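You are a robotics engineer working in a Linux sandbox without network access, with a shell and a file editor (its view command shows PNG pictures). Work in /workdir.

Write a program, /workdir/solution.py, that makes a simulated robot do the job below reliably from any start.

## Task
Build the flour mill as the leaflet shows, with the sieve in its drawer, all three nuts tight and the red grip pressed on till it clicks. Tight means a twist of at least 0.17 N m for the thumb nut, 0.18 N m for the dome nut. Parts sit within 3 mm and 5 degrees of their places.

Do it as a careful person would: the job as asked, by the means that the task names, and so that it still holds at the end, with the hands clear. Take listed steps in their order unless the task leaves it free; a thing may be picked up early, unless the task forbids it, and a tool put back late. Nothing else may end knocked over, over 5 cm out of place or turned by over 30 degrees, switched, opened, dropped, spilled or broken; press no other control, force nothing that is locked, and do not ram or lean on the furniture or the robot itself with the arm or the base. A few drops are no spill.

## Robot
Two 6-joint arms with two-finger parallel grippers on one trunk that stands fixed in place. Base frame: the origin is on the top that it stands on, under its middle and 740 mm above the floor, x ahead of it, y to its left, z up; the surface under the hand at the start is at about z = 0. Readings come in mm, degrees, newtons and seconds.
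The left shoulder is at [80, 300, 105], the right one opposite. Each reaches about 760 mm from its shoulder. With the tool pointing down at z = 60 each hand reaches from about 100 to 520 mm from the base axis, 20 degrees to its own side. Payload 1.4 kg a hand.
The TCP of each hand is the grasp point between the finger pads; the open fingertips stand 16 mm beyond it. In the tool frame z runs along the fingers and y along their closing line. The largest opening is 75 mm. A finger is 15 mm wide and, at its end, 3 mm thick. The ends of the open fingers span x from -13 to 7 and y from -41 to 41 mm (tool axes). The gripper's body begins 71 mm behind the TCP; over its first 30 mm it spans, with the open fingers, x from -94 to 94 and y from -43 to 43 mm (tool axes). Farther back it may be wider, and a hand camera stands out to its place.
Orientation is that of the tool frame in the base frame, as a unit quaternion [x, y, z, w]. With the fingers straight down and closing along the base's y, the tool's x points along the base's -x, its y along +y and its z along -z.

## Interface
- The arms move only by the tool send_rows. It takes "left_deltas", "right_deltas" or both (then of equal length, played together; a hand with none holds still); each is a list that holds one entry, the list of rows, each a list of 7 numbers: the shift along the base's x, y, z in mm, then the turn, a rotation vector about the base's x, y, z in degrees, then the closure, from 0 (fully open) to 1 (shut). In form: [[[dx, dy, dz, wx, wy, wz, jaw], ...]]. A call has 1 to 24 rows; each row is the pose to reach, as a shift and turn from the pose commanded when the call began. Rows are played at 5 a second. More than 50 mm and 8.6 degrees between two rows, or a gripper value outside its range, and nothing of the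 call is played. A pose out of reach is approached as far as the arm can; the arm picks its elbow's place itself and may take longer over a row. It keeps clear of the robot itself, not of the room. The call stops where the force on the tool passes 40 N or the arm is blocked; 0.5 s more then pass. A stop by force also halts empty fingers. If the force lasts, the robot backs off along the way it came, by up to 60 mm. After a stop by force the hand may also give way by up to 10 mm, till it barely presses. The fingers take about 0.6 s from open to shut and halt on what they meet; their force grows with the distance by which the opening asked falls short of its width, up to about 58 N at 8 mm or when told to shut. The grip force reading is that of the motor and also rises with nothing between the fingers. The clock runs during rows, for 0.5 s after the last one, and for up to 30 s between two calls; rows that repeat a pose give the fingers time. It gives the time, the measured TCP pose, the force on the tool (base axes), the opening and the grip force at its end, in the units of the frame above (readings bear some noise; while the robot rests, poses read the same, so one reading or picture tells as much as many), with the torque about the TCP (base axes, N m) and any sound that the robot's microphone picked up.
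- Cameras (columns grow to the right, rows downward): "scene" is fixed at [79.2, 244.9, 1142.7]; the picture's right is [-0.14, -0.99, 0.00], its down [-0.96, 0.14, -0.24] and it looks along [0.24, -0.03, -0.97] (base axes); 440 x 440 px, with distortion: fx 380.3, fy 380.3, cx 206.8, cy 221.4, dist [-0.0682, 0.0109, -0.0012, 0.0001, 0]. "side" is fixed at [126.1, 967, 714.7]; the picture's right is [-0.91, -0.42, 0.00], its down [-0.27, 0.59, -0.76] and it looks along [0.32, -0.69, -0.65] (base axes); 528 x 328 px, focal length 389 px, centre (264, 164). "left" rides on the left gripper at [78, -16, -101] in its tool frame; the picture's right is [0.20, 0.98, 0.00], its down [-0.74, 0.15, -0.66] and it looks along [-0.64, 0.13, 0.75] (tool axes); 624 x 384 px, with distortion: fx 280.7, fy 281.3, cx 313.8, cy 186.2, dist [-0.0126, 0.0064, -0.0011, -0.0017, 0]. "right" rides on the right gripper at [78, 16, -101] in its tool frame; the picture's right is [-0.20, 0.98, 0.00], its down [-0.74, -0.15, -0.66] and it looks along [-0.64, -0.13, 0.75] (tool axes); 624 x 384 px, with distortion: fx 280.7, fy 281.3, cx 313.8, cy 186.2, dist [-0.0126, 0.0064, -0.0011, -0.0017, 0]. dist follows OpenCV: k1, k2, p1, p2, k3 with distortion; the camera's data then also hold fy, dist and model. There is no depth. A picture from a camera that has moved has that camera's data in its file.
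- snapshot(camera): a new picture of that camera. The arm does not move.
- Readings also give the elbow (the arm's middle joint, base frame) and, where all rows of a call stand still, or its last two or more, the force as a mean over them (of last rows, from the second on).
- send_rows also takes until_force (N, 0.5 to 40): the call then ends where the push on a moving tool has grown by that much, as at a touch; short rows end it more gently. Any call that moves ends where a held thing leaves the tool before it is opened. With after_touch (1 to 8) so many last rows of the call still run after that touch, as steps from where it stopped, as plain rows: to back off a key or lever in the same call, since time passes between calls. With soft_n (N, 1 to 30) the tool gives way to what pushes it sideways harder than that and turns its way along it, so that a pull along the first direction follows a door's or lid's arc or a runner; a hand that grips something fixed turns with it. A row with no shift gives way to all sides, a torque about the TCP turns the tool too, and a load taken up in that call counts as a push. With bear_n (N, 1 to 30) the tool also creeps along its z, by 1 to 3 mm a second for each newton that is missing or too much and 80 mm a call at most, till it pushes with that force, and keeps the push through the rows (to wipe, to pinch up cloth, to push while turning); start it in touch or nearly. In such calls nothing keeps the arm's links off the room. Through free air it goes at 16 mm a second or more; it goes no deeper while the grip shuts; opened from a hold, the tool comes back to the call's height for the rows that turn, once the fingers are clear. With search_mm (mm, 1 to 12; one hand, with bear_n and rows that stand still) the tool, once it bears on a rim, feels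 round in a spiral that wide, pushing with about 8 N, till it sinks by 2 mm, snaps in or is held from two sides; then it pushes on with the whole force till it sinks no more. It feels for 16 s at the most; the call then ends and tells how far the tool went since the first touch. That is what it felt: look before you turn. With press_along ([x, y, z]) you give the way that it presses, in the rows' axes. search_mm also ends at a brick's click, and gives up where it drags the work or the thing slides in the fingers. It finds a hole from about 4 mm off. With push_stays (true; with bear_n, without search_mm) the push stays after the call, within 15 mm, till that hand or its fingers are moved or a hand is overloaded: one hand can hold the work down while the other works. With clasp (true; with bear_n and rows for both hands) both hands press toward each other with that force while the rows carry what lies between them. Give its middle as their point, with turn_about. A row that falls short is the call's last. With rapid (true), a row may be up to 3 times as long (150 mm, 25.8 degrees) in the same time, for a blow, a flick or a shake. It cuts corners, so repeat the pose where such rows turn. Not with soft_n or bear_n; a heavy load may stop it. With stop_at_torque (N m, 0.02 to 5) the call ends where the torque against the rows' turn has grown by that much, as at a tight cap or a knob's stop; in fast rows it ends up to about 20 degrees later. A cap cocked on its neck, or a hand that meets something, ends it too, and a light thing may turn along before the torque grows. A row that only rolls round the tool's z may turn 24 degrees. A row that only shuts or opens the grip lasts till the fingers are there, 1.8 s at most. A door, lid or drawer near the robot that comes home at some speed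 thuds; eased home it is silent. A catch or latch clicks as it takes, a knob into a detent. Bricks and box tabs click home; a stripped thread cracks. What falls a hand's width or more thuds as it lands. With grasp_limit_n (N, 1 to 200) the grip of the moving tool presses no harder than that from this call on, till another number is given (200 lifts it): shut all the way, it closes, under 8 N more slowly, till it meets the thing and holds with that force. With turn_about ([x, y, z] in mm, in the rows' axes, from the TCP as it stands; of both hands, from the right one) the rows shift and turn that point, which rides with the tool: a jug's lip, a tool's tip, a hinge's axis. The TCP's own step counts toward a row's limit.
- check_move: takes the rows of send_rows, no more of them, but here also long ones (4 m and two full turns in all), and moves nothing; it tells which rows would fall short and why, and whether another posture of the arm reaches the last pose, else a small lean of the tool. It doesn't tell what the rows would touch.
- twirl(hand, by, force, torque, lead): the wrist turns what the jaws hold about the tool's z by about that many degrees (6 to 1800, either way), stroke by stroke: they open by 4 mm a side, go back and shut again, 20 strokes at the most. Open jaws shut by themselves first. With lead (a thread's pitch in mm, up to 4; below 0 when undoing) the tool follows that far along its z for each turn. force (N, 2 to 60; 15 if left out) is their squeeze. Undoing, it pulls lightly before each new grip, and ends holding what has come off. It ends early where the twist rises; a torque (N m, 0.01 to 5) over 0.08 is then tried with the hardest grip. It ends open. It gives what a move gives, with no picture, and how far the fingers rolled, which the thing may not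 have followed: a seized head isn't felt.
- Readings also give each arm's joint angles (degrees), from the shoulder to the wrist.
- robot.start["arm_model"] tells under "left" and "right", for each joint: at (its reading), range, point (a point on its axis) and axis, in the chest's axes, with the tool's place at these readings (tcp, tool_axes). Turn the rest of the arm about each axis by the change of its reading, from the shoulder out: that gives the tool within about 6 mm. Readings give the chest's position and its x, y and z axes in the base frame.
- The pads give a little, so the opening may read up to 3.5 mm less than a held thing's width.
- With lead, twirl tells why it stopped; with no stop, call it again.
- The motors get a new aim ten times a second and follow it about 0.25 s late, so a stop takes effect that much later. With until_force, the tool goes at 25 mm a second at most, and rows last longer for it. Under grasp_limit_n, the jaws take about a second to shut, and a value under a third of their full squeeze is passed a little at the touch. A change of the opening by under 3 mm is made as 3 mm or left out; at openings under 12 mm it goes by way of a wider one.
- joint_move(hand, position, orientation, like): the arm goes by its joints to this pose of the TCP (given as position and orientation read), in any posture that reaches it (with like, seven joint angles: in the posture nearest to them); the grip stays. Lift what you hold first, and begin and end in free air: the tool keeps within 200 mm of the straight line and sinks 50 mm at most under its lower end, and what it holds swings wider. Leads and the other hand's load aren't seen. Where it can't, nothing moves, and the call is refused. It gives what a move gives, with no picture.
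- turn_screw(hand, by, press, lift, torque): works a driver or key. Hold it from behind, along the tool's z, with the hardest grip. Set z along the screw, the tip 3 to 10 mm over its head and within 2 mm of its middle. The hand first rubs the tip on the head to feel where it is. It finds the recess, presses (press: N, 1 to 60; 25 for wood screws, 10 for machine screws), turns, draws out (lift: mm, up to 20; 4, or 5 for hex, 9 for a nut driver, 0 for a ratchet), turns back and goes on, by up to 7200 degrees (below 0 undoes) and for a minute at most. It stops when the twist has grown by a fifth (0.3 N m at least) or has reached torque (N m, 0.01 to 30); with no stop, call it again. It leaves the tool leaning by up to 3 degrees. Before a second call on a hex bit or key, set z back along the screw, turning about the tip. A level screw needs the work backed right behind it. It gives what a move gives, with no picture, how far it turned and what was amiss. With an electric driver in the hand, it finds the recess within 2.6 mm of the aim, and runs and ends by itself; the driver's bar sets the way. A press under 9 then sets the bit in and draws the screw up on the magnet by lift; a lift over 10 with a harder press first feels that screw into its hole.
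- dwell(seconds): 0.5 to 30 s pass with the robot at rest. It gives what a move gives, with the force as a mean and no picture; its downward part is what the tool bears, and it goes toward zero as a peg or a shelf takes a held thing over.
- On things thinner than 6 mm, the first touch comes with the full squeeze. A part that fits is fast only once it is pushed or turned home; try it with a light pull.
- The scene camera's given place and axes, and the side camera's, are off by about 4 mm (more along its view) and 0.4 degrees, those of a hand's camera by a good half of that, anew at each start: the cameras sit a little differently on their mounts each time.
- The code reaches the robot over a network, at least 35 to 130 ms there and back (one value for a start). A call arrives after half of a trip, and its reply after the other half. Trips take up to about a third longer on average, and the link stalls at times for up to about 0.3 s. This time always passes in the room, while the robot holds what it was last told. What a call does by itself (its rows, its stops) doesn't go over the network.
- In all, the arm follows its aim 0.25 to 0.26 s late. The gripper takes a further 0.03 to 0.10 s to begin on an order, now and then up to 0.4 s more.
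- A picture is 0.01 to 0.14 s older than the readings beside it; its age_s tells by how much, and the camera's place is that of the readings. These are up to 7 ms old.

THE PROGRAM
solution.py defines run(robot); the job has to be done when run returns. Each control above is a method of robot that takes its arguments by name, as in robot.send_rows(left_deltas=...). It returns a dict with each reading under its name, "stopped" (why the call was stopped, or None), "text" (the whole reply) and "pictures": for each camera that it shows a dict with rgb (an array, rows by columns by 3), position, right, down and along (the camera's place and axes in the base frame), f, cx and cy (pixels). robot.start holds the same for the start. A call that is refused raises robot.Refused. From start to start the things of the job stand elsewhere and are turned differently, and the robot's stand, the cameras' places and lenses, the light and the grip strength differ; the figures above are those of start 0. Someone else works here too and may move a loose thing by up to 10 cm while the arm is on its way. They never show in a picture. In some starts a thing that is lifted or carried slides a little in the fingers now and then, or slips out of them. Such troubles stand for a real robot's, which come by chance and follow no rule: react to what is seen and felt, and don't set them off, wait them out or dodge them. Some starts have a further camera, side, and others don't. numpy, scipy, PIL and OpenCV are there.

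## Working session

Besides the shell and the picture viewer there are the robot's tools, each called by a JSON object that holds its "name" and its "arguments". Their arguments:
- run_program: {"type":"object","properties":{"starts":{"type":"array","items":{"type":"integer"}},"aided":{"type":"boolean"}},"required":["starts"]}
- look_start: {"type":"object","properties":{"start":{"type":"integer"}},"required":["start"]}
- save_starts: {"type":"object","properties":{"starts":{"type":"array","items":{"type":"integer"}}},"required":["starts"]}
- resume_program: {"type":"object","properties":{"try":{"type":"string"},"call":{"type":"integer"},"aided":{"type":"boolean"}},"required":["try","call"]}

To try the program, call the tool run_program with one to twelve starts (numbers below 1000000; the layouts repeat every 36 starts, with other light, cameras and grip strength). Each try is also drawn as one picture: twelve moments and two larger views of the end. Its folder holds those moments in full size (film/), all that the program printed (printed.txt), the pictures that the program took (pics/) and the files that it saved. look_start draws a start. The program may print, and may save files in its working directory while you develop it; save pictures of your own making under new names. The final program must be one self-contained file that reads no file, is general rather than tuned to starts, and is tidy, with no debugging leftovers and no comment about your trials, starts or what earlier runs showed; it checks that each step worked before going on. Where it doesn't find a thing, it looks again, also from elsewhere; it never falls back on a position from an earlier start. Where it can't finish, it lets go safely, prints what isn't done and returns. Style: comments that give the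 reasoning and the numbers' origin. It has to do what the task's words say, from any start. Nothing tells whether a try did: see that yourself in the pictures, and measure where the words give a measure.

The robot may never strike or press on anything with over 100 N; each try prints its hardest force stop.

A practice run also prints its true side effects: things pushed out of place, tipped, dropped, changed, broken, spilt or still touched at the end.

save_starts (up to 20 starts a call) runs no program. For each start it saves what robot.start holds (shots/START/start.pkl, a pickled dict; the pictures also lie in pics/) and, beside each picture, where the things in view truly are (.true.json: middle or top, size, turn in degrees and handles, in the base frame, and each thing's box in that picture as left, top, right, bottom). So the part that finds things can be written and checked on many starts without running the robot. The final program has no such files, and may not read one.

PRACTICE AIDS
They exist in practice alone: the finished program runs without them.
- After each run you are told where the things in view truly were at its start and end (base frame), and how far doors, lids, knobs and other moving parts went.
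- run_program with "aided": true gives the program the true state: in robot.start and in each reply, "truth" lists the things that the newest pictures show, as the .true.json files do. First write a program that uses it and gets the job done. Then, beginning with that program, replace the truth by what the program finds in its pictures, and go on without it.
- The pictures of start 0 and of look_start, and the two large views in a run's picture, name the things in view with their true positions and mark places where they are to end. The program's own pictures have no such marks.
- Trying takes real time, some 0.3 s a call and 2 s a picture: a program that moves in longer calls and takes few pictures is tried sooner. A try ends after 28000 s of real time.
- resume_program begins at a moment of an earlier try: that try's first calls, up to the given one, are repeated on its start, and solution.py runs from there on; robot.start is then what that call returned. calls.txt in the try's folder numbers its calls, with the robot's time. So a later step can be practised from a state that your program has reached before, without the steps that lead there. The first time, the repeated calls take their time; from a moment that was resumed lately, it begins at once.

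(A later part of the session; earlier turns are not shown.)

```bash
cd /workdir; cat src/p50_arm.py src/p55_clear.py src/p60_world.py
```

```text
# ----------------------------------------------------------------------------
# Moving an arm. Poses here are true poses as far as the belief knows them;
# they are turned into the robot's own terms only when rows are sent.
# ----------------------------------------------------------------------------


class Trouble(Exception):
    """A step did not work; it may be tried again."""


STIFFNESS = np.radians([80, 80, 80, 10, 10, 10])  # N m a degree, from pressing on the table
SLACK = np.array([0.6, 0.6, 0.6, 0.17, 0.17, 0.17])  # what the arm's error model leaves unexplained


def read_pose(reply, side):
    return pose(reply[side + "_position"], Rotation.from_quat(reply[side + "_orientation"]).as_matrix())


class Arm:
    def __init__(self, world, side):
        self.world, self.side, belief = world, side, world.belief
        start = world.robot.start
        self.origin = pose(ARM_BASE[side])
        self.aim = self.read = read_pose(start, side)  # commanded and measured pose, in the robot's terms
        self.base = Frame(belief, None, self.origin, [5, 5, 5, 1, 1, 0.3])
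        self.joints = Joints(belief, self.base)
        self.joints.set(solve_joints(inverse(self.origin) @ self.read))
        self.tool = Frame(belief, self.joints, np.eye(4), SLACK)
        self.mount = inverse(self.read) @ Picture(start["pictures"][side]).reported
        self.eye = Frame(belief, self.tool, self.mount, [1.4, 1.4, 3.2, 0.2, 0.2, 0.2])
        self.opening = self.width = float(start[side + "_gripper_width"])  # asked and measured
        self.force, self.torque = np.zeros(3), np.zeros(3)
        self.held, self.clasp = None, 0.0  # the thing in the fingers and their width on it

    @property
    def pose(self):
        return self.tool.pose

    def note(self, read):
        """Take in a new reading. The farther the arm went, the less the old slack tells of the new."""
        q = solve_joints(inverse(self.origin) @ read)
        if q is None:
            return
        way = norm(q - self.joints.read)
        self.read = read
        self.joints.set(q)
        if way > 0.1:
            keep, cov, rows = math.exp(-way / 20), self.world.belief.cov, self.tool.rows
            cov[rows, :] *= keep
            cov[:, rows] *= keep
            self.tool.local = nudged(np.eye(4), keep * difference(self.tool.local, np.eye(4)))
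            self.tool.loosen(SLACK * math.sqrt(1 - keep * keep))
            self.joints.loosen([0.004 * math.sqrt(way)] * 6 + [0] * 6)

    def joints_for(self, T):
        """The joint readings at which the tool truly stands at T; None where it can't."""
        q = solve_joints(inverse(self.base.pose) @ T @ inverse(self.tool.local))
        return None if q is None else 2 * q - self.joints.truly(q - self.joints.errors[:6]) - self.joints.errors[:6]

    def load(self):
        return [(body_of(t.kind), inverse(self.pose) @ t.pose) for t in self.world.things if t.rides_on(self.tool)]

    def keeps_level(self):
        return len(self.load()) > 1

    def radial(self, place):
        return bearing(place - self.origin[:3, 3])

    def command(self, q):
        return self.origin @ linkage(q)[0]

    def rows(self, aims, openings):
        return [[*(T[:3, 3] - self.aim[:3, 3]).tolist(), *turn_vector(T[:3, :3] @ self.aim[:3, :3].T).tolist(),
                 float(np.clip(1 - opening / FULL_OPENING, 0, 1))] for T, opening in zip(aims, openings)]

    def send(self, aims, openings=None, **options):
        """Play rows; returns why they stopped early, if they did."""
        openings = openings or [self.opening] * len(aims)
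        for i in range(0, len(aims), 24):
            part = slice(i, i + 24)
            reply = self.world.call("send_rows", **{self.side + "_deltas": [self.rows(aims[part], openings[part])]},
                                    **options)
            stopped = reply["stopped"] or next((key for key in reply if "out of reach" in key), None)
            self.aim, self.opening = aims[part][-1], openings[part][-1]
            if stopped:
                self.aim = self.read  # a stop sets the robot's command to where the tool is
            if self.held and self.opening == 0 and self.width < self.clasp - max(1.0, self.clasp / 3):
                raise Trouble(f"the {self.held.kind} has slipped out of the fingers")
            if stopped:
                return stopped
        return None

    def grip(self, opening, **options):
        self.send([self.aim], [opening], **options)
        return self.width

    def follow(self, corners, step=30.0, turn=6.0, **options):
        """Go through these joint readings, straight between them in joint space."""
        q, aims = solve_joints(inverse(self.origin) @ self.aim), []
        for goal in corners:
            probe = [self.command(q + (goal - q) * t) for t in np.linspace(0, 1, 9)]
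            moves = np.array([difference(b, a) for a, b in zip(probe, probe[1:])])
            n = int(8.3 * max(norm(moves[:, :3], axis=1).max() / step, norm(moves[:, 3:], axis=1).max() / turn)) + 1
            aims += [self.command(q + (goal - q) * k / n) for k in range(1, n + 1)]
            q = goal
        # Half a step at each end, so that the soft arm neither jerks nor swings on.
        if len(aims) > 1:
            aims = [between(self.aim, aims[0], 0.4), *aims[:-1], between(aims[-2], aims[-1], 0.7), aims[-1]]
        return self.send(aims + aims[-1:], **options)

    def travel(self, T):
        """To the true pose T, round whatever is in the way."""
        goal = self.joints_for(T)
        if joint_room(goal) < 0.3:
            raise Trouble("out of reach")
        stopped = self.follow(Space(self).route(goal, self.world.random))
        if stopped:
            raise Trouble(f"the {self.side} arm was stopped on its way: {stopped}")

    def aim_for(self, T):
        q = self.joints_for(T)
        if joint_room(q) < 0.3:
            raise Trouble("out of reach")
        return self.command(q)

    def line_to(self, aim, step, start=None):
        start = self.aim if start is None else start
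        move = difference(aim, start)
        n = int(max(norm(move[:3]) / step, norm(move[3:]) / 4.0)) + 1
        return [between(start, aim, k / n) for k in range(1, n + 1)]

    def move(self, T, step=15.0, **options):
        """Straight to the true pose T."""
        return self.glide(self.aim_for(T), step, **options)

    def withdraw(self, height):
        """Up from where the fingers are; at the end of the arm's reach also back along them."""
        back = -unit(self.pose[:3, 2] * (1, 1, 0))
        for share, slope in itertools.product((1.0, 0.6, 0.3), (0.0, 0.4, 1.0)):
            T = shifted(self.pose, (UP + back * slope) * height * share)
            if joint_room(self.joints_for(T)) > 0.5:
                return self.move(T)
        return None

    def push(self, T, step=15.0, **options):
        """Move the command by as much as the tool is short of T, keeping the lag that friction gives."""
        want = self.aim_for(T)
        aim = pose(self.aim[:3, 3] + want[:3, 3] - self.read[:3, 3],
                   want[:3, :3] @ self.read[:3, :3].T @ self.aim[:3, :3])
        return self.glide(aim, step, **options)

    def pressing(self, aim, point, force):
        """The aim moved so far on that a point of the tool, if it is stopped, bears with just this force.
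        Aiming along the force instead would push sideways too, as the wrist gives more than the arm."""
        q = solve_joints(inverse(self.origin) @ aim)
        if q is None:
            raise Trouble("out of reach")
        tool, points, axes = linkage(q)
        torques = np.cross(axes, carry(tool, point) - points) @ force / 1000
        return self.command(np.clip(q + torques / STIFFNESS, JOINT_LOW, JOINT_HIGH))

    def glide(self, aim, step, **options):
        aims = self.line_to(aim, step)
        return self.send(aims + aims[-1:], **options)


def between(T0, T1, t):
    return nudged(T0, difference(T1, T0) * t)
# ----------------------------------------------------------------------------
# Keeping clear of things.
# ----------------------------------------------------------------------------


class Body:
    """Solids with points on their edges, for measuring the gap to another body."""

    def __init__(self, solids, gap=6.0):
        self.solids = [s for s in solids if s.reach > 0 and s.colour]
        self.points = skin(self.solids, gap)
        self.middle = (self.points.min(0) + self.points.max(0)) / 2
        self.reach = norm(self.points - self.middle, axis=1).max()

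    def distance(self, points, enough):
        """The least distance of the points from this body, or `enough` if it is more."""
        points = points[np.square(points - self.middle).sum(1) < (self.reach + enough) ** 2]
        for solid in self.solids if len(points) else ():
            near = points[np.square(points - solid.middle).sum(1) < (solid.reach + max(enough, 0)) ** 2]
            if len(near):
                enough = min(enough, solid.distance(near).min())
        return enough

    def gap(self, T, other, other_T, enough):
        D = inverse(T) @ other_T
        if norm(carry(D, other.middle) - self.middle) > self.reach + other.reach + enough:
            return enough
        enough = self.distance(carry(D, other.points), enough)
        return other.distance(carry(inverse(D), self.points), enough)


@functools.lru_cache(maxsize=None)
def body_of(kind):
    return Body(SHAPES[kind])


@functools.lru_cache(maxsize=None)
def fingers_body(opening):
    return Body([Hull(c, "hand") for side in (-1, 1) for c in finger_corners(side, opening)], 8.0)


# The rails, the motor on the roll axis and the camera on its boom, as the other hand's camera shows them.
PALM = Body([box(-94, 10, -45, 45, -100, -62, "hand"), tube(32, 0, -170, -100, "hand", (-44, 0)),
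             box(0, 75, -30, 30, -135, -108, "hand"), box(68, 100, -35, 35, -135, -95, "hand")], 12.0)
LINK_RADIUS = 42.0


def link_points(base, q, first=1):
    """Points along the middles of an arm's links."""
    points = carry(base, linkage(q)[1][first:5])
    return np.vstack([a + np.outer(np.linspace(0, 1, int(norm(b - a) / 25) + 2), b - a)
                      for a, b in zip(points, points[1:])])


class Space:
    """What one arm has to keep clear of, as things stand now."""

    def __init__(self, arm, without=(), more=()):
        world = arm.world
        self.arm, self.base = arm, arm.base.pose
        self.bodies = [(body_of(t.kind), t.pose) for t in world.things
                       if t.known and t not in without and not t.rides_on(arm.tool)] + world.obstacles + list(more)
        other = world.other(arm)
        self.bodies += [(PALM, other.pose), (fingers_body(round(other.width)), other.pose)]
        self.links = link_points(other.base.pose, other.joints.read, 0)
        self.middles = np.array([carry(T, body.middle) for body, T in self.bodies])
        self.reaches = np.array([body.reach for body, _ in self.bodies])

    def gap_of(self, body, T, enough):
        near = norm(self.middles - carry(T, body.middle), axis=1) < self.reaches + body.reach + enough
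        for i in np.flatnonzero(near):
            enough = body.gap(T, *self.bodies[i], enough)
        return enough

    def gap(self, q, opening, load=(), enough=15.0, tips=True):
        """The least gap at these joint readings. `load` lists (body, pose in the tool's frame).
        Without `tips` the fingers and the load may be at the table."""
        q = self.arm.joints.truly(q)
        T = self.base @ linkage(q)[0]
        links = link_points(self.base, q)
        for body, at in [(PALM, T), (fingers_body(round(opening)), T)] + [(b, T @ G) for b, G in load]:
            if tips or body is PALM:
                enough = min(enough, carry(at, body.points)[:, 2].min())
            # The palm is allowed 4 mm less, as the big joints' errors act on it by a long lever.
            enough = self.gap_of(body, at, enough + 4) - 4 if body is PALM else self.gap_of(body, at, enough)
        own = np.vstack([self.base[:3, 3] - np.outer((0, 35, 70), UP), links[:9]])
        hand = carry(T, PALM.points[::5])
        enough = min(enough, cdist(hand, np.vstack([own, self.links])).min() - LINK_RADIUS - 10,
                     cdist(links, self.links).min() - 2 * LINK_RADIUS - 10)
        near = cdist(self.middles, links).min(1) < self.reaches + LINK_RADIUS + enough
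        for i in np.flatnonzero(near):
            body, at = self.bodies[i]
            enough = body.distance(carry(inverse(at), links), enough + LINK_RADIUS) - LINK_RADIUS
        return enough

    def free_between(self, q0, q1, margin, opening, load):
        """Is the straight way in joint space clear? The wider a gap, the longer the next stride."""
        speed = np.abs(q1 - q0) @ np.radians([560, 560, 420, 260, 210, 150])  # bounds any point's way
        t = 0.0
        while t < 1:
            gap = self.gap(q0 + t * (q1 - q0), opening, load, 60.0)
            if gap < margin:
                return False
            t += max(10.0, 1.5 * (gap - margin)) / max(speed, 1.0)
        return True

    def route(self, goal, random):
        """Joint readings to go through to the goal: straight if possible, else over the top."""
        arm = self.arm
        opening, load, start = arm.width, arm.load(), arm.joints.read
        margin = min(14.0, self.gap(start, opening, load) - 2, self.gap(goal, opening, load) - 2)

        def raised(q, height, inward=0.0):
            T = self.base @ linkage(q)[0]
            out = heading(arm.radial(T[:3, 3]))
            T = shifted(T, UP * height - out * inward)
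            for lean in (0, 8, 16, 24, 32, 44)[:3 if arm.keeps_level() else 6]:  # leaning out reaches higher
                high = arm.joints_for(turned(T, np.cross(out, UP) * lean, T[:3, 3]))
                if joint_room(high) > 2:
                    return high
            return None

        @functools.lru_cache(maxsize=None)
        def free(a, b):
            return self.free_between(np.array(a), np.array(b), margin, opening, load)

        low = [(self.base @ linkage(q)[0])[2, 3] for q in (start, goal)]
        ways = [[]] + [[raised(q, max(0, level - z), inward) for q, z in zip((start, goal), low)]
                       for inward in (0, 60) for level in (110, 150, 190, 230, 270, 310)]
        for attempt in range(300):
            if attempt >= len(ways):
                t = random.uniform(0.2, 0.8)
                ways.append([raised(start, random.uniform(10, 200), random.uniform(-40, 100)),
                             raised(start + t * (goal - start), random.uniform(40, 260), random.uniform(-40, 160)),
                             raised(goal, random.uniform(10, 200), random.uniform(-40, 100))])
            way = [start] + [q for q in ways[attempt] if q is not None] + [goal]
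            legs = [(tuple(a), tuple(b)) for a, b in zip(way, way[1:])]
            if all(free(*leg) for leg in legs):
                return way[1:]
        raise Trouble("no clear way")
# ----------------------------------------------------------------------------
# The world as the program knows it, and how pictures improve that.
# ----------------------------------------------------------------------------

KIT = ["case", "drawer", "sieve", "rack", "shaft", "pillar", "pillar", "cone", "ring", "hopper", "bridge",
       "thumb nut", "thumb nut", "bush", "spacer", "crank", "dome nut", "grip"]


TALL = ("shaft", "pillar")


def pose_spread(shifts, turns, about):
    """Nudges of one sigma each, as columns, with the turns taken about a point."""
    return adjoint(pose(about)) @ np.diag([*shifts, *turns])


def lying(kind, shift, turn):
    """The spread of a thing that lies flat on the table."""
    return np.array([shift, shift, 0.05, 0.05, 0.05, 0 if kind in ROUND else turn])


class World:
    def __init__(self, robot):
        self.robot, self.belief = robot, Belief()
        self.random = np.random.default_rng(0)
        self.things = [Thing(self.belief, kind) for kind in KIT]
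        self.obstacles = []
        self.arms = {side: Arm(self, side) for side in ARM_BASE}
        self.tones, self.heard = {}, ""

    def all(self, kind):
        return [thing for thing in self.things if thing.kind == kind]

    def the(self, kind):
        return self.all(kind)[0]

    def other(self, arm):
        return next(a for a in self.arms.values() if a is not arm)

    def call(self, name, **arguments):
        try:
            reply = getattr(self.robot, name)(**arguments)
        except self.robot.Refused as refusal:
            raise Trouble(f"{name} was refused: {refusal}") from None
        self.heard += str(reply.get("heard") or "")
        for side, arm in self.arms.items():
            if side + "_position" in reply:
                arm.note(read_pose(reply, side))
                arm.width = float(reply[side + "_gripper_width"])
                arm.force = np.array(reply.get(side + "_mean force", reply[side + "_wrist_force"]), float)
                arm.torque = np.array(reply[side + "_ft_torque"], float)
        return reply

    def hiders(self, but=None):
        """All that may stand between a camera and a thing."""
        bodies = [(t.solids, t.pose) for t in self.things if t.known and t is not but]
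        return bodies + [([s for s in hand_solids(round(arm.width, 1)) if s.reach], arm.pose)
                         for arm in self.arms.values()]

    def balance(self, picture, camera, eye):
        """Cameras differ in brightness and colour cast, so colours are judged against the table's."""
        pixels = np.stack(np.meshgrid(*(np.arange(4, n, 12) for n in picture.size)), -1).reshape(-1, 2)
        rays = picture.rays(pixels) @ eye[:3, :3].T
        x, y, _ = (eye[:3, 3] - rays * (eye[2, 3] / np.minimum(rays[:, 2:], -1e-6))).T
        bare = (x > 0) & (x < 500) & (np.abs(y) < 500)
        bare[bare] = cast(self.hiders(), eye[:3, 3], rays[bare])[1] < 0
        if bare.sum() > 60 or camera not in self.tones and bare.any():
            self.tones[camera] = np.median(picture.tone[pixels[bare, 1], pixels[bare, 0]], axis=0)
        picture.table = self.tones.get(camera, np.median(picture.tone, axis=(0, 1)))

    def snapshot(self, arm):
        picture = Picture(self.call("snapshot", camera=arm.side)["pictures"][arm.side])
        arm.note(picture.reported @ inverse(arm.mount))  # given to more digits than the reading
        self.balance(picture, arm.side, arm.eye.pose)
        return picture

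    def set_mount(self, arm, picture):
        """The fingers are at a known place in the tool's frame: they show how the camera sits."""
        link = self.belief.link(arm.tool, arm.eye)
        found = fit(picture, arm.eye.pose, hand_solids(round(arm.width, 1)), arm.pose, [],
                    link @ self.belief.cov @ link.T, self.random)
        if found and found.edge > 0.4:
            self.belief.learn(link, found.weight, found.pull)

    def doubt(self, thing):
        """The covariance of what may have happened to a thing unseen: a slide between the fingers,
        a nudge on the table, or a part not being quite down."""
        if any(thing is arm.held for arm in self.arms.values()):
            slide = adjoint(inverse(thing.local)) @ pose_spread((3, 0.3, 3), (0.5, 5, 0.5), (0, 0, FINGER_TIP - 4))
            return slide @ slide.T + np.diag(np.square([0, 0, 10 if thing.kind in TALL else 2, 0, 0, 0]))
        return np.diag(np.square([0.5, 0.5, 4, 2, 2, 0] if thing.parent else lying(thing.kind, 6, 5)))

    def measure(self, picture, eye, thing, wary=False):
        """Fit one thing to a picture and learn from it. True if it was seen, False if it is not
        where it should be, None if it is out of view. When wary, a wider search is made as well."""
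        link = self.belief.link(thing, eye)
        cov = link @ self.belief.cov @ link.T
        scene = picture, eye.pose, thing.solids, thing.pose, self.hiders(thing)
        found = fit(*scene, cov, self.random)
        if found is None or found.count < 20:
            return None
        if wary:
            doubt = self.doubt(thing)
            wide = fit(*scene, cov + doubt, self.random)
            if wide and wide.good and wide.count > 0.5 * found.count and wide.score > found.score + 0.06:
                self.belief.cov[thing.rows, thing.rows] += doubt
                found = wide
        self.log_fit(picture, eye, thing, found, wary and found is wide)
        if found.good:
            self.belief.learn(link, found.weight, found.pull)
        return found.good

    def log_fit(self, *details):
        pass

    def look(self, arm, *wanted, extra=2):
        """Take a picture with a hand's camera and measure the wanted things, after the `extra` others
        that show largest, which steady the estimate. Tells whether all the wanted ones were seen."""
        picture = self.snapshot(arm)
        eye = inverse(arm.eye.pose)
        sizes = {}
        for thing in self.things:
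            body = body_of(thing.kind)
            middle = carry(eye @ thing.pose, body.middle)
            if thing in wanted or thing.known and 0 < middle[2] < 420 and picture.inside(picture.project(middle)):
                sizes[thing] = body.reach / norm(middle) * (1.0 if thing.solids[0].colour in TONES else 0.2)
        order = sorted(sizes, key=sizes.get, reverse=True)
        spare = [thing for thing in order if thing not in wanted][extra:]
        self.seen = {thing: self.measure(picture, arm.eye, thing, thing in wanted[:1])
                     for thing in order if thing not in spare}
        return all(self.seen[thing] for thing in wanted)
```

```bash
cd /workdir; cat src/p70_handle.py src/p75_fetch.py src/p80_fit.py
```

```text
# ----------------------------------------------------------------------------
# Taking hold of things and carrying them.
# ----------------------------------------------------------------------------

# A hold: where the fingertips go in the thing's frame, which way the fingers lean, the width between
# them, and the least, best and greatest lean. The arm reaches the top of the mill only with the hand
# leaning outward, and a part keeps the lean it was picked with; the camera would meet the table
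# beyond some 40 degrees.
Hold = collections.namedtuple("Hold", "point yaws width leans")
HOLDS = {
    # The case is turned by its green seat, with a rod passing between the fingers.
    "case": [Hold((0, 0, 75.0), (-24, -12, 0, 12, 24, 156, 168, 180, 192, 204), 69.4, (20, 20, 20))],
    # The inner finger goes into the sieve and clamps its wall to the drawer's front.
    "drawer": [Hold((0, -65.5, 34), (0, 180), 13.0, (-10, 5, 35))],
    "sieve": [Hold((x, 0, 8), (90, -90), 2.0, (0, 15, 45)) for x in (-42.5, 42.5)]
    + [Hold((0, y, 8), (0, 180), 2.0, (0, 15, 45)) for y in (-51.5, 51.5)],
    "shaft": [Hold((0, 0, 66), (0,), 11.4, (15, 25, 55))],
    "cone": [Hold((0, 0, 1.8), (0,), 35.4, (10, 35, 45))],
    "ring": [Hold((0, 0, 19), (0,), 60.0, (10, 45, 50))],
    "hopper": [Hold((0, y, 36), (0,), 3.5, (10, 30, 45)) for y in (-42.3, 42.3)],
    "pillar": [Hold((0, 0, 57), (0,), 17.0, (10, 30, 45))],
    "bridge": [Hold((0, 0, 1.8), (0, 180), 30.0, (10, 35, 40))],
    "thumb nut": [Hold((0, 0, 2.2), (0,), 24.0, (10, 30, 40))],
    "bush": [Hold((0, 0, 9), (0,), 28.0, (10, 30, 40))],
    "spacer": [Hold((0, 0, 1.8), (0,), 26.0, (10, 30, 40))],
    "crank": [Hold((0, 0, 1.8), (0, 180, -25, 25, 155, 205), 24.0, (10, 35, 40)),
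              Hold((CRANK_PIN_X, 0, 12.0), range(0, 360, 30), 8.0, (10, 30, 45))],
    "dome nut": [Hold((0, 0, 2.5), (0,), 25.0, (10, 35, 40))],
    "grip": [Hold((0, 0, 20), (0,), 31.6, (10, 35, 45))],
}
Grasp = collections.namedtuple("Grasp", "pose width cost")  # the tool's pose in the thing's frame


def leaning(point, yaw, lean):
    """The tool's pose with the fingers leaning toward `yaw` and their lowest corner at the point's
    height, set back so that the point's plumb line runs well inside their faces."""
    axes = rz(yaw) @ ry(-lean) @ FINGERS_DOWN
    back = float(np.clip(FINGER_FRONT - lean / 8, 2.8, FINGER_FRONT))
    return pose(np.array(point, float) - heading(yaw) * back - axes @ (FINGER_FRONT, 0, FINGER_TIP), axes)


def grasps(kind):
    return [Grasp(leaning(hold.point, yaw, lean), hold.width, abs(lean - hold.leans[1]) / 10)
            for hold in HOLDS[kind] for yaw in hold.yaws for lean in range(hold.leans[0], hold.leans[2] + 1, 5)]


def spins(kind):
    """The turns about its axis that leave a thing looking the same."""
    return range(0, 360, 15) if kind in ROUND else (0, 180) if kind in ("bridge", "sieve") else (0,)


def spun(angle):
    return upright(0, 0, 0, angle)


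def lifted(T, height):
    return shifted(T, UP * height)


def opened(width, play):
    return min(FULL_OPENING, width + 2 * play)


def joint_cost(arm, poses):
    """0 for poses that the arm takes with ease, more near the ends of its joints, infinite beyond."""
    qs = [arm.joints_for(T) for T in poses]
    room = min(joint_room(q) for q in qs)
    if room < 3:
        return math.inf, qs
    return max(0, 12 - room) / 4 + (abs(qs[0][5]) + abs(qs[0][4])) / 90, qs


def gap_cost(gap):
    return math.inf if gap < 2.5 else max(0.0, 12 - gap) ** 2 / 20


def cheapest(choices, extra):
    """Of (cost, choice) pairs the one that is cheapest with extra(choice) added, which is slow to find."""
    best = (math.inf, None)
    for cost, choice in sorted(choices, key=lambda item: item[0]):
        if cost >= best[0]:
            break
        cost += extra(choice)
        if cost < best[0]:
            best = (cost, choice)
    return best


PICK_HEIGHTS = (0, 15, 35, 60)


def plan_pick(space, kind, T, grasp):
    """The cost of taking a thing at T with this grasp, and the spin at which that is."""
    choices = []
    for spin in (spins(kind) if kind in ROUND else (0,)):
        cost, qs = joint_cost(space.arm, [lifted(T @ spun(spin) @ grasp.pose, h) for h in PICK_HEIGHTS])
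        choices.append((cost, (spin, qs)))
    opening = opened(grasp.width, 8)
    cost, choice = cheapest(choices, lambda c: gap_cost(min(space.gap(q, opening, tips=False) for q in c[1])))
    return cost, choice and choice[0]


def settle(arm, goal, point, sideways, up=1.0, tries=6):
    """Bring a point of the tool to where it is at the goal pose. The joints stick and then slip by
    about a millimetre, so this takes a few pushes."""
    for attempt in range(tries):
        miss = carry(goal, point) - carry(arm.pose, point)
        askew = norm(difference(goal, arm.pose)[3:])
        landed = attempt > 1 and -2 < miss[2] < 0  # the fingertips may be on the table already
        if norm(miss[:2]) < sideways and (abs(miss[2]) < up or landed) and askew < 1.5:
            return True
        # Small turns are left alone: correcting them would set more joints slipping.
        arm.push(goal if askew > 1.0 else shifted(arm.pose, miss * (1.0 if attempt < 3 else 0.7)))
    return False


def reach_for(arm, thing, grasp, spin, heights):
    """Bring the open fingers down round a thing, measuring it again from each of the heights."""
    def goal(height=0.0):
        return lifted(thing.pose @ spun(spin) @ grasp.pose, height)

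    arm.grip(opened(grasp.width, 8))
    arm.travel(goal(heights[0]))
    for n, height in enumerate(heights):
        if n and arm.move(goal(height), step=10, until_force=14):
            raise Trouble(f"the fingers met something over the {thing.kind}")
        if not arm.world.look(arm, thing, extra=1 if n else 2):
            raise Trouble(f"the {thing.kind} is not where it was")
    settle(arm, goal(), (FINGER_FRONT, 0, FINGER_TIP), 1.2, 0.7)


def shut_on(arm, thing, grasp, spin=0):
    width = arm.grip(0)
    if abs(width - grasp.width + 1) > 4:
        raise Trouble(f"the fingers closed on {width:.0f} mm, which is not the {thing.kind}")
    thing.local = thing.local @ spun(spin)
    thing.hand_to(arm.tool)
    arm.held, arm.clasp = thing, width


def pick(arm, thing, grasp, spin):
    """Take a thing up from where it stands and check that it came along."""
    world = arm.world
    reach_for(arm, thing, grasp, spin, (PICK_HEIGHTS[-1], 22, 3))
    shut_on(arm, thing, grasp, spin)
    centre_in_fingers(arm, thing, grasp)
    world.look(arm, thing, extra=0)
    arm.move(lifted(arm.pose, 30), step=10)
    thing.loosen([0.3, 0.3, 0.3, 1.0, 1.0, 0.5])
    if not world.look(arm, thing, extra=0):
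        raise Trouble(f"the {thing.kind} did not come along")
    if thing.place[2] < 28:
        arm.move(lifted(arm.pose, 35 - thing.place[2]), step=10)


def centre_in_fingers(arm, thing, grasp):
    """Shutting moves the thing to the middle between the fingers and squares it to their faces."""
    belief = thing.belief
    to_thing = adjoint(inverse(thing.local))
    free = to_thing @ np.diag([0.3, 4.0, 0.3, 3.0, 0.5, 3.0])
    belief.cov[thing.rows, thing.rows] += free @ free.T
    link = adjoint(thing.local) @ belief.link(thing, arm.tool)
    miss = difference(inverse(thing.local @ grasp.pose), np.eye(4))
    weight = np.diag(np.array([0, 1 / 0.3, 0, 1 / 0.6, 0, 0 if thing.kind in ROUND else 1 / 0.8]) ** 2)
    if thing.kind in ROUND:  # only its axis is squared, which leans in the tool's frame
        about = np.r_[0, 0, 0, np.cross(thing.local[:3, 2], (0, 1, 0))]
        weight[3, 3] = 0
        weight += np.outer(about, about) / 0.6 ** 2
    belief.learn(link, weight, weight @ miss)


def put_down(arm, thing, T):
    """Stand the held thing on the table at T."""
    world = arm.world

    def goal(height):
        return lifted(T @ inverse(thing.local), height)

    arm.travel(goal(30))
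    if not world.look(arm, thing):
        raise Trouble(f"the {thing.kind} is not in the fingers")
    arm.move(goal(4), step=8)
    arm.push(goal(0), step=3)
    arm.send(arm.line_to(lifted(arm.aim, -5), 3))
    place, yaw = thing.place, yaw_of(thing.pose)
    arm.grip(opened(arm.width, 7))
    arm.held = None
    thing.put(None, upright(*place[:2], 0, yaw), lying(thing.kind, 2, 3))
    arm.move(lifted(arm.pose, 45))
    world.look(arm, thing)
# ----------------------------------------------------------------------------
# Getting a part into the building hand, by way of a free spot if need be.
# ----------------------------------------------------------------------------


def pick_options(space, thing, choices, wanted=1):
    """Of (cost, grasp, ...) choices the cheapest that can be taken now, as (cost, spin, choice)."""
    options = []
    for choice in sorted(choices, key=lambda c: c[0]):
        if len(options) >= wanted and choice[0] >= options[wanted - 1][0]:
            break
        cost, spin = plan_pick(space, thing.kind, thing.pose, choice[1])
        if cost < math.inf:
            options = sorted(options + [(cost + choice[0], spin, choice)], key=lambda o: o[0])
    return options[:wanted]


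def free_spots(world, thing, reserved):
    """(cost, pose) for places round the building arm where the thing would stand well clear of all else."""
    arm, body = world.builder, body_of(thing.kind)
    space = Space(arm, [thing], reserved)
    for x, y in itertools.product(range(130, 490, 25), range(-525, 526, 25)):
        far = norm((x, y) - arm.origin[:2, 3])
        if not 190 < far < 560 or norm((x, y) - world.other(arm).origin[:2, 3]) < 190:
            continue
        for yaw in (0,) if thing.kind in ROUND else range(0, 360, 30):
            T = upright(x, y, 0, yaw)
            T = shifted(T, -T[:3, :3] @ body.middle * (1, 1, 0))
            gap = space.gap_of(body, T, 45.0)
            if gap < -body.reach / 3:
                break
            if gap > 12:
                yield (45 - gap) / 8 + abs(far - 330) / 100, T


def relay(world, thing, wanted, reserved=()):
    """Move a thing, with either arm, to where the building arm can take it by one of the wanted grasps."""
    kind = thing.kind
    spaces = {arm: Space(arm, [thing]) for arm in world.arms.values()}
    picks = [(cost + 3 * (arm is not world.builder), arm, grasp, spin) for arm, space in spaces.items()
             for cost, spin, (_, grasp) in pick_options(space, thing, [(g.cost / 2, g) for g in grasps(kind)], 4)]
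    if not picks:
        raise Trouble(f"neither hand gets at the {kind}")

    def extra(T):
        # A place from which none of the wanted grasps works is still of use as a step on the way.
        after = pick_options(spaces[world.builder], Standing(kind, T), [(g.cost, g) for g in wanted])
        ways = [(cost + put, arm, grasp, spin, put_spin) for cost, arm, grasp, spin in picks
                for put, put_spin in [plan_pick(spaces[arm], kind, T, grasp)]]
        best[id(T)] = min(ways, key=lambda way: way[0])
        return best[id(T)][0] + (after[0][0] if after else 40)

    def rough(T):
        """What the joints alone say of a place."""
        carrier = min(cost + joint_costs(arm, kind, T, grasp) for cost, arm, grasp, _ in picks)
        return carrier, min(40, *(g.cost + joint_costs(world.builder, kind, T, g) for g in wanted))

    best, choices = {}, []
    spots = sorted(free_spots(world, thing, reserved), key=lambda spot: spot[0])
    for cost, T in spots:
        carrier, after = rough(T)
        if carrier < math.inf:
            choices.append((cost + carrier + after, cost, T))
        if sum(c[0] < 30 for c in choices) > 40:
            break
    scored = [(cost + extra(T), n, T) for n, (_, cost, T) in enumerate(sorted(choices, key=lambda c: c[0])[:14])]
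    if not scored or min(scored)[0] == math.inf:
        raise Trouble(f"no free spot for the {kind}")
    T = min(scored)[2]
    _, arm, grasp, spin, put_spin = best[id(T)]
    world.note("relay", kind, arm.side, T[:2, 3], round(yaw_of(T)), round(180 - lean_of(grasp.pose)), round(min(scored)[0], 1))
    pick(arm, thing, grasp, spin)
    put_down(arm, thing, T @ spun(put_spin))
    return arm


Standing = collections.namedtuple("Standing", "kind pose")


def joint_costs(arm, kind, T, grasp):
    """The joints' cost of a grasp on a thing at T, with a round thing facing the arm."""
    if kind in ROUND:
        T = pose(T[:3, 3], rz(arm.radial(T[:3, 3])))
    return joint_cost(arm, [T @ grasp.pose, lifted(T @ grasp.pose, PICK_HEIGHTS[-1])])[0]
# ----------------------------------------------------------------------------
# Lowering parts into their places.
# ----------------------------------------------------------------------------

# A seat: the height of a part's foot when it is home and its place there, in the frame of what it goes
# on; the heights at which that foot meets something that it has to slip over or into; how far above
# the seat it may be let go; and for a nut how far it has to be screwed down, and the thread's pitch.
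Seat = collections.namedtuple("Seat", "kind z gates x y on drop thread pitch", defaults=(0, 0, "case", 0, 0, 0))
SHAFT_FOOT = 64.8
SHAFT_TOP, SHOULDER_TOP = SHAFT_FOOT + SHAFT_LENGTH, SHAFT_FOOT + 103
SIEVE_SEAT = Seat("sieve", 24, (46,), y=-8.5, on="drawer", drop=20)
CRANK_SEAT = Seat("crank", SHOULDER_TOP + 9, (SHAFT_TOP,))
DOME_SEAT = Seat("dome nut", SHOULDER_TOP + 20, (SHAFT_TOP,), thread=8, pitch=1.25)
GRIP_SEAT = Seat("grip", 10, (CRANK_PIN_TOP,), x=CRANK_PIN_X, on="crank", thread=2)
NUT_SEATS = [Seat("thumb nut", 156, (ROD_TOP,), x=x, thread=6, pitch=1.0) for x in (ROD_X, -ROD_X)]
STACK = [
    Seat("shaft", SHAFT_FOOT, (BEARING_TOP,)),
    Seat("cone", 86.8, (SHAFT_TOP, SHOULDER_TOP), drop=32),
    Seat("ring", DECK, (SHAFT_TOP, 81.3), drop=2),
    Seat("hopper", 94, (SHAFT_TOP, 102)),
    *(Seat("pillar", DECK, (ROD_TOP,), x=x, drop=16) for x in (ROD_X, -ROD_X)),
    Seat("bridge", 146, (SHAFT_TOP, ROD_TOP)),
    *NUT_SEATS,
    Seat("bush", 147, (SHAFT_TOP, SHOULDER_TOP, 156)),
    Seat("spacer", SHOULDER_TOP, (SHAFT_TOP,)),
    CRANK_SEAT, DOME_SEAT, GRIP_SEAT,
]


def seated(seat, spin=0.0, above=0.0):
    return upright(seat.x, seat.y, seat.z + above, spin)


def plan_put(space, seat, base, grasp, turns):
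    """The cost of lowering a part with this grasp onto a base at that pose, at the best of the
    (cost, spin) turns; then that spin and the height of letting go."""
    T, top = base @ seated(seat, 0, seat.thread), seat.gates[0] - seat.z - seat.thread + 16
    heights = np.r_[np.arange(top, seat.drop + 8, -16), np.arange(seat.drop, -1, -2 if seat.drop < 30 else -4)]
    choices = [(cost + joint_cost(space.arm, [lifted(T @ spun(spin) @ grasp.pose, h) for h in (top, 0)])[0], spin)
               for cost, spin in turns]
    lowest = {}

    def extra(spin):
        best, least = math.inf, 15.0
        for h in heights:
            # Seated, the fingertips are close over the part below: judge from 3 mm higher.
            q = space.arm.joints_for(lifted(T @ spun(spin) @ grasp.pose, h + 3))
            least = min(least, space.gap(q, opened(grasp.width, 3)) if q is not None else 0)
            if gap_cost(least) == math.inf:
                break
            if h <= seat.drop and gap_cost(least) + h / 6 < best:
                best, lowest[spin] = gap_cost(least) + h / 6, h
        return best

    cost, spin = cheapest(choices, extra)
    return cost, spin, lowest.get(spin)


def feel_in(arm, point, along, twist=0.0):
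    """Bear lightly one way and sweep a spiral across it: a part goes in where it passes its hole.
    The joints' friction takes up the first 3 mm or so of the spiral's radius."""
    centre, about = arm.aim, carry(arm.aim, point)
    across = np.linalg.svd(along[None])[2][1:]
    aims = []
    for k in range(22):
        aim = turned(centre, UP * twist * math.sin(k / 2), about)
        aims.append(arm.pressing(shifted(aim, heading(45 * k)[:2] @ across * (1.5 + k / 4)), point, along * 1.5))
    arm.send([between(centre, aims[0], 0.5), *aims, centre])


def lower(arm, thing, seat, spin, release):
    """Thread the held part down to its seat, or to so far above it."""
    world = arm.world
    base, shaft = world.the(seat.on), world.the("shaft")
    over_shaft = SHAFT_TOP in seat.gates
    if over_shaft:  # it leans by up to a degree in the play of its bearing
        shaft.put(base, seated(STACK[0]), [0.2, 0.2, 0.3, 0.7, 0.7, 0])

    def goal(z, gate):
        T = base.pose @ upright(seat.x, seat.y, z, spin)
        if gate in (SHAFT_TOP, SHOULDER_TOP):
            T[:3, 3] = carry(shaft.pose, UP * (z - SHAFT_FOOT))
        return T @ inverse(thing.local)

    def through(gate):
        return carry(inverse(base.pose), thing.place)[2] < max(gate - 3.5, end + 1.5)

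    def look(*more):
        thing.loosen([0.1, 0.1, 0.1, 0.3, 0.3, 0.2])
        world.look(arm, thing, base, *more)
        if not world.seen[thing]:
            raise Trouble(f"the {thing.kind} is not in the fingers")

    arm.travel(goal(seat.gates[0] + 16, None))
    look(*[shaft][:over_shaft])
    end = seat.z + seat.thread + release
    for gate in seat.gates:
        for attempt in range(4):
            if through(gate):
                break
            (arm.move if attempt else arm.push)(goal(gate + 5, gate), step=6)
            look(*[shaft][:gate == SHAFT_TOP])
            settle(arm, goal(gate + 2.5, gate), thing.local[:3, 3], 0.6, 1.5)
            world.note("aligned", difference(arm.pose @ thing.local, goal(gate, gate) @ thing.local))
            arm.glide(lifted(arm.aim, -10), 1.5)
            world.note("sank to", difference(arm.pose @ thing.local, goal(gate, gate) @ thing.local))
            if not through(gate):
                feel_in(arm, thing.local[:3, 3], -UP, 0 if thing.kind in ROUND else 2)
                world.note("felt", difference(arm.pose @ thing.local, goal(gate, gate) @ thing.local))
        if not through(gate):
            raise Trouble(f"the {thing.kind} does not go on")
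    if carry(inverse(base.pose), thing.place)[2] > end + 2:
        arm.push(goal(end + 1, seat.gates[-1]), step=4)
    arm.glide(shifted(arm.aim, (goal(end, seat.gates[-1]) - arm.pose)[:3, 3] * UP - UP * (0 if release else 3)), 3)
    look()
    world.note("end", difference(thing.pose, base.pose @ upright(seat.x, seat.y, end, spin)))


def let_go(arm, thing, seat, spin):
    """Open the fingers and see that the part is down on its seat, or on its thread."""
    world = arm.world
    base, width = world.the(seat.on), arm.width
    arm.held = None
    thing.hand_to(base)
    left, rest = thing.local, seated(seat, spin, seat.thread)
    # The aim lies beyond the seat; the hand must not sink by that much once it is open.
    arm.glide(lifted(arm.aim, max(0.0, arm.read[2, 3] - arm.aim[2, 3] - 1)), 5)
    arm.grip(opened(width, 4))
    if seat is CRANK_SEAT:  # its weight tips it in the play of its hole
        thing.put(base, rest @ pose(UP, ry(8)), [1.5, 1.5, 0.7, 2, 2, 4])
    else:
        play = 1.2 if seat.gates == (SHAFT_TOP,) else 0.4
        thing.put(base, rest, [play, play, 1.2, 0.7, 0.7, 0 if thing.kind in ROUND else 1.0])
    arm.withdraw(10)
    world.look(arm, thing, base)
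    off = difference(thing.local, rest)
    world.note("seated", world.seen[thing], off)
    arm.withdraw(max(25, seat.gates[0] - left[2, 3]))
    if seat is CRANK_SEAT:
        return world.seen[thing] and off[2] < 4
    return world.seen[thing] and off[2] < 2.6 and norm(off[3:5]) < 4
```

```bash
cd /workdir; cat src/p82_drawer.py src/p85_screw.py src/p87_crank.py src/p90_site.py; cat solution.py
```

```text
# ----------------------------------------------------------------------------
# The drawer. It is carried in as far as the fingers fit under the case's top
# plate, and then pushed home by its knob.
# ----------------------------------------------------------------------------

DRAWER_OUT, DRAWER_LET_GO = 135.0, 34.0  # how far it stands out: clear of the case's foot, and at the end
DRAWER_LIFT = 2.8  # half of the room that it has above it in the case


def in_lane(out, above=DRAWER_LIFT):
    return pose((0, -out, FLOOR + above))


def behind_knob(grasp, out):
    """The pose, in the case's frame, of shut fingers that touch the knob of a drawer that is so far out."""
    return in_lane(out, 0) @ shifted(grasp.pose, (0, -27.5, -16))


def lane_poses(grasp):
    """The tool's poses, in the case's frame, all through putting the drawer in."""
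    return ([in_lane(DRAWER_OUT, above) @ grasp.pose for above in (25, DRAWER_LIFT)]
            + [in_lane(out) @ grasp.pose for out in (85, DRAWER_LET_GO)]
            + [in_lane(DRAWER_LET_GO, 35) @ grasp.pose, behind_knob(grasp, DRAWER_LET_GO + 10), behind_knob(grasp, 0)])


def plan_lane(space, case, grasp):
    cost, qs = joint_cost(space.arm, [case @ T for T in lane_poses(grasp)])
    if cost == math.inf:
        return cost
    return cost + gap_cost(min(space.gap(q, opening) for q, opening in zip(qs, (13, 13, 13, 21, 21, 0, 0))))


def slide_in(arm, grasp):
    """Carry the held drawer into the case."""
    world = arm.world
    case, drawer = world.the("case"), world.the("drawer")

    def goal(out, above=DRAWER_LIFT):
        return case.pose @ in_lane(out, above) @ inverse(drawer.local)

    def out():
        return -carry(inverse(case.pose), drawer.place)[1]

    def look():
        drawer.loosen([0.2, 0.2, 0.2, 0.4, 0.4, 0.4])
        case.loosen(lying("case", 0.3, 0.2))
        if not world.look(arm, drawer, case):
            raise Trouble("the drawer is not seen at the case")
        world.note("drawer", difference(drawer.pose, case.pose @ in_lane(0)))

    arm.travel(goal(DRAWER_OUT, 25))
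    look()
    mouth = 112  # here the drawer's back comes to the case's walls
    for attempt in range(5):
        arm.move(goal(mouth + 12), step=6)
        look()
        back = carry(drawer.local, (0, 50, 23))
        settle(arm, goal(mouth + 4), back, 0.7, 1.0)
        arm.glide(shifted(arm.aim, case.pose[:3, 1] * 14), 2)
        if out() > mouth - 5:
            feel_in(arm, back, case.pose[:3, 1])
        if out() < mouth - 5:
            break
    else:
        raise Trouble("the drawer does not go into the case")
    for stop in (80, 55, DRAWER_LET_GO):
        arm.push(goal(stop), step=5, until_force=8)
        look()
    if out() > DRAWER_LET_GO + 20:
        raise Trouble("the drawer sticks")
    arm.glide(lifted(arm.aim, -5), 2)
    stands = out()
    arm.held = None
    drawer.put(case, in_lane(stands, 0), [0.8, 2, 0.3, 0.3, 0.3, 0.8])
    arm.grip(opened(arm.width, 4))
    arm.withdraw(35)


def push_home(arm, grasp):
    world = arm.world
    case, drawer = world.the("case"), world.the("drawer")
    arm.grip(0)
    for force in (3.5, 4.5, 6):  # the case itself slides at about 8 N
        arm.travel(case.pose @ behind_knob(grasp, 10 - drawer.local[1, 3]))
        arm.move(case.pose @ behind_knob(grasp, 0), step=4)
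        arm.glide(arm.pressing(arm.aim, UP * 8, case.pose[:3, 1] * force), 4)
        arm.move(case.pose @ behind_knob(grasp, 10), step=8)
        arm.withdraw(20)
        drawer.put(case, in_lane(0, 0), [0.8, 3, 0.3, 0.3, 0.3, 0.5])
        case.loosen(lying("case", 1, 0.5))
        seen = world.look(arm, drawer, case)
        world.note("home", seen, difference(drawer.local, in_lane(0, 0)))
        if seen and drawer.local[1, 3] > -1.5:
            return
    raise Trouble("the drawer does not shut")
# ----------------------------------------------------------------------------
# Nuts. The hand can't point straight down at the top of the mill, so the whole
# arm swings the leaning fingers about the thread, stroke by stroke.
# ----------------------------------------------------------------------------

NUT_HOLD = 3.5  # the fingertips stay this far over the nut's foot, clear of what it is screwed down on
NUT_PLAY = 6.0  # on the way back each finger stands off by this much
SNUG, TIGHT = 0.11, 0.24  # N m: the first firm rise, and a third over the twist that is asked for
FINGER_TIGHT = 36  # degrees from snug to where the fingers slip on the nut, at about 0.35 N m


def plan_stroke(space, kind, T):
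    """The grasp and the first and last spin of the longest clockwise stroke round a nut at T."""
    best = (None, 0, 0)
    opening = opened(HOLDS[kind][0].width, NUT_PLAY)
    facing = round(space.arm.radial(T[:3, 3]) - yaw_of(T))
    for lean in (30, 35, 25, 40, 45):
        grasp, first = leaning((0, 0, NUT_HOLD), 0, lean), None
        for spin in range(facing + 80, facing - 85, -5):
            qs = [space.arm.joints_for(lifted(T @ spun(spin) @ grasp, h)) for h in (-8, 3, 12)]
            if min(map(joint_room, qs)) < 5 or space.gap(qs[1], opening, enough=8) < 4:
                first = None
                continue
            first = spin if first is None else first
            if first - spin > best[1] - best[2]:
                best = (grasp, first, spin)
    return best


class Spanner:
    """One arm's strokes on one nut."""

    def __init__(self, arm, nut):
        self.arm, self.nut = arm, nut
        self.grasp, self.first, self.last = plan_stroke(Space(arm, [nut]), nut.kind, nut.pose)
        if self.first - self.last < 40:
            raise Trouble(f"no room to turn the {nut.kind}")
        self.width = HOLDS[nut.kind][0].width
        self.open = opened(self.width, NUT_PLAY)

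    def goal(self, spin, height=0.0):
        return lifted(self.nut.pose @ spun(spin) @ self.grasp, height)

    def spin(self):
        return self.first + wrap(yaw_of(inverse(self.nut.pose) @ self.arm.pose @ inverse(self.grasp)) - self.first)

    def arc(self, start, end, height=0.0):
        """Rows of up to 20 degrees; the last is repeated, as rapid rows cut corners."""
        spins = np.linspace(start, end, int(abs(end - start) / 20.01) + 2)[1:]
        return [self.arm.aim_for(self.goal(spin, height)) for spin in (*spins, end)]

    def line_up(self):
        if not self.arm.world.look(self.arm, self.nut):
            raise Trouble(f"the {self.nut.kind} is not on its thread")
        settle(self.arm, self.goal(self.first), (FINGER_FRONT, 0, FINGER_TIP), 2.2, 1.6, tries=2)

    def spin_down(self, press):
        """A quick stroke and back, for a nut that runs freely."""
        forth, back = [self.arm.aim] + self.arc(self.first, self.last, -press), self.arc(self.last, self.first)
        back.insert(0, forth[-1])
        return self.arm.send(forth + back, [0] * len(forth) + [self.open] * len(back), rapid=True)

    def twist(self, by, torque=None):
        """Grip and turn till the torque is met; tells the turn made and whether it was."""
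        arm, start = self.arm, self.spin()
        if abs(arm.grip(0) - self.width + 1) > 3:
            raise Trouble(f"the fingers missed the {self.nut.kind}")
        if torque:
            stopped = arm.send(self.arc(start, start - by), rapid=True, stop_at_torque=torque)
        else:
            stopped = arm.send([arm.aim_for(self.goal(start - turn)) for turn in np.linspace(0, by, 9)])
        arm.world.note("torque", np.round(arm.torque, 2).tolist())
        end = self.spin()
        back = [arm.aim] + self.arc(end, self.first)
        arm.send(back, [self.open] * len(back), rapid=True)
        return start - end, "torque" in (stopped or "")


def screw_down(arm, nut, seat):
    """Run a nut that sits on its thread down to its seat and tighten it."""
    spanner = Spanner(arm, nut)
    stroke = spanner.first - spanner.last
    arm.world.note("stroke", round(180 - lean_of(spanner.grasp)), spanner.first, spanner.last)

    def sink(turn):
        nut.local = lifted(nut.local, -turn / 360 * seat.pitch)
        nut.loosen([0, 0, 0.25, 0, 0, 0])

    arm.grip(spanner.open)
    arm.travel(spanner.goal(spanner.first, 25))
    arm.world.look(arm, nut)
    arm.move(spanner.goal(spanner.first), step=8)
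    for n in range(int(16 * 360 / stroke)):
        left = nut.local[2, 3] - seat.z
        if n % 3 == 0 or left < 1.8:
            spanner.line_up()
            left = nut.local[2, 3] - seat.z
        arm.world.note("left", round(left, 2))
        # The pictures give the height to half a millimetre; within that of the seat, go by feel.
        if left > 0.8 + stroke / 360 * seat.pitch:
            spanner.spin_down(6 if n < 3 else 0)  # some 3 N of push, till the thread has caught
            sink(stroke)
            continue
        turn, snug = spanner.twist(stroke, SNUG)
        arm.world.note("twist", round(turn), snug)
        sink(turn)
        if snug:
            spanner.twist(FINGER_TIGHT)
            turn, tight = spanner.twist(20, TIGHT)
            arm.world.note("check", round(turn), tight)
            if tight and turn < 8:
                arm.move(lifted(arm.pose, 30))
                return
    raise Trouble(f"the {nut.kind} does not get tight")
# ----------------------------------------------------------------------------
# The crank. The shaft turns along with the dome nut, so the other hand holds
# the crank's pin meanwhile.
# ----------------------------------------------------------------------------


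def steadying(world, T):
    """(cost, grasp) choices for the helping hand on the pin of a crank at T, judged by the joints and
    by how far round the shaft the hand stays from the building arm."""
    helper = world.other(world.builder)
    for lean, yaw in itertools.product(range(35, 80, 10), range(0, 360, 15)):
        point = np.array([CRANK_PIN_X, 0, 12.5]) + heading(yaw) * lean / 12  # a flat hand takes it deeper
        grasp = Grasp(leaning(point, yaw, lean), 8.0, 0)
        cost, _ = joint_cost(helper, [lifted(T @ grasp.pose, h) for h in (0, 45)])
        palm = carry(T @ grasp.pose, (0, 0, -130)) - T[:3, 3]
        apart = abs(wrap(bearing(palm) - bearing(world.builder.origin[:3, 3] - T[:3, 3])))
        if cost < math.inf:
            yield cost + max(0, 125 - apart) / 8 + lean / 40, grasp


def steady_crank(world):
    helper, crank = world.other(world.builder), world.the("crank")
    space = Space(helper, [crank])

    def extra(grasp):
        return gap_cost(min(space.gap(helper.joints_for(lifted(crank.pose @ grasp.pose, h)), 24) for h in (0, 20, 45)))

    cost, grasp = cheapest(steadying(world, crank.pose), extra)
    if grasp is None:
        raise Trouble("the other hand can't get at the crank")
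    world.note("steady", cost, round(180 - lean_of(grasp.pose)), round(yaw_of(crank.pose @ grasp.pose)))
    reach_for(helper, crank, grasp, 0, (45, 20, 8))
    if not 4 < helper.grip(0) < 11:
        raise Trouble("the fingers missed the crank's pin")
def shift_case(arm, grasp, goal):
    """Slide the case to the goal pose. It weighs more than a hand may lift, so the hand only takes
    half of the weight, which halves the friction."""
    world = arm.world
    case = world.the("case")
    reach_for(arm, case, grasp, 0, (60, 25, 10))
    shut_on(arm, case, grasp)
    level = arm.aim[2, 3]
    arm.send(arm.line_to(lifted(arm.aim, 26), 10))  # the arm gives about 0.45 N for each mm
    for _ in range(4):
        miss = goal[:3, 3] - case.place
        turn = wrap(yaw_of(goal) - yaw_of(case.pose))
        if norm(miss[:2]) < 5 and abs(turn) < 3:
            break
        n = int(max(norm(miss[:2]) / 8, abs(turn) / 3)) + 1
        centre = carry(arm.read, case.local[:3, 3])
        arm.send([shifted(turned(arm.aim, UP * turn * k / n, centre), miss * (1, 1, 0) * k / n)
                  for k in [*range(1, n + 1), n]])
        case.loosen([1.5, 1.5, 1.5, 2, 2, 2 + abs(turn) / 4])
        world.look(arm, case)
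    arm.send(arm.line_to(pose((*arm.read[:2, 3], level), arm.read[:3, :3]), 10))
    arm.grip(FULL_OPENING)
    arm.held = None
    case.put(None, upright(*case.place[:2], 0, yaw_of(case.pose)), lying("case", 3, 3))
    world.look(arm, case)
    arm.move(lifted(arm.pose, 60))
    world.look(arm, case)
import sys; sys.path.insert(0,'/workdir/dev')
from x1 import *
def run(robot):
    R,w=restore('/workdir/runs/012_start0/ck_b.pkl',robot); a=w.builder=w.arms['left']; b=w.arms['right']; case=w.the('case'); w.heard=''
    for x in (a,b): x.clasp=0
    sv=w.the('sieve'); dr=w.the('drawer'); refind(w,sv)
    sp=Space(a,[sv]); ch=[]
    for g in grasps('sieve'):
        c,spin,rel=plan_put(sp,SIEVE_SEAT,dr.pose,g,[(0,0),(0,180)])
        if c<math.inf: ch.append((c+g.cost,g,spin,rel))
    (c,ps,(c2,g,spin,rel)),=pick_options(sp,sv,ch); log('plan',c,c2,ps,spin,rel,g.pose)
    pick(a,sv,g,ps); versus(w,'sieve'); checkpoint((w,spin,rel),w,'held')
    lower(a,sv,SIEVE_SEAT,spin,rel); versus(w,'sieve','drawer'); log(let_go(a,sv,SIEVE_SEAT,spin)); versus(w,'sieve','drawer'); checkpoint(w,w,'sieve')
```

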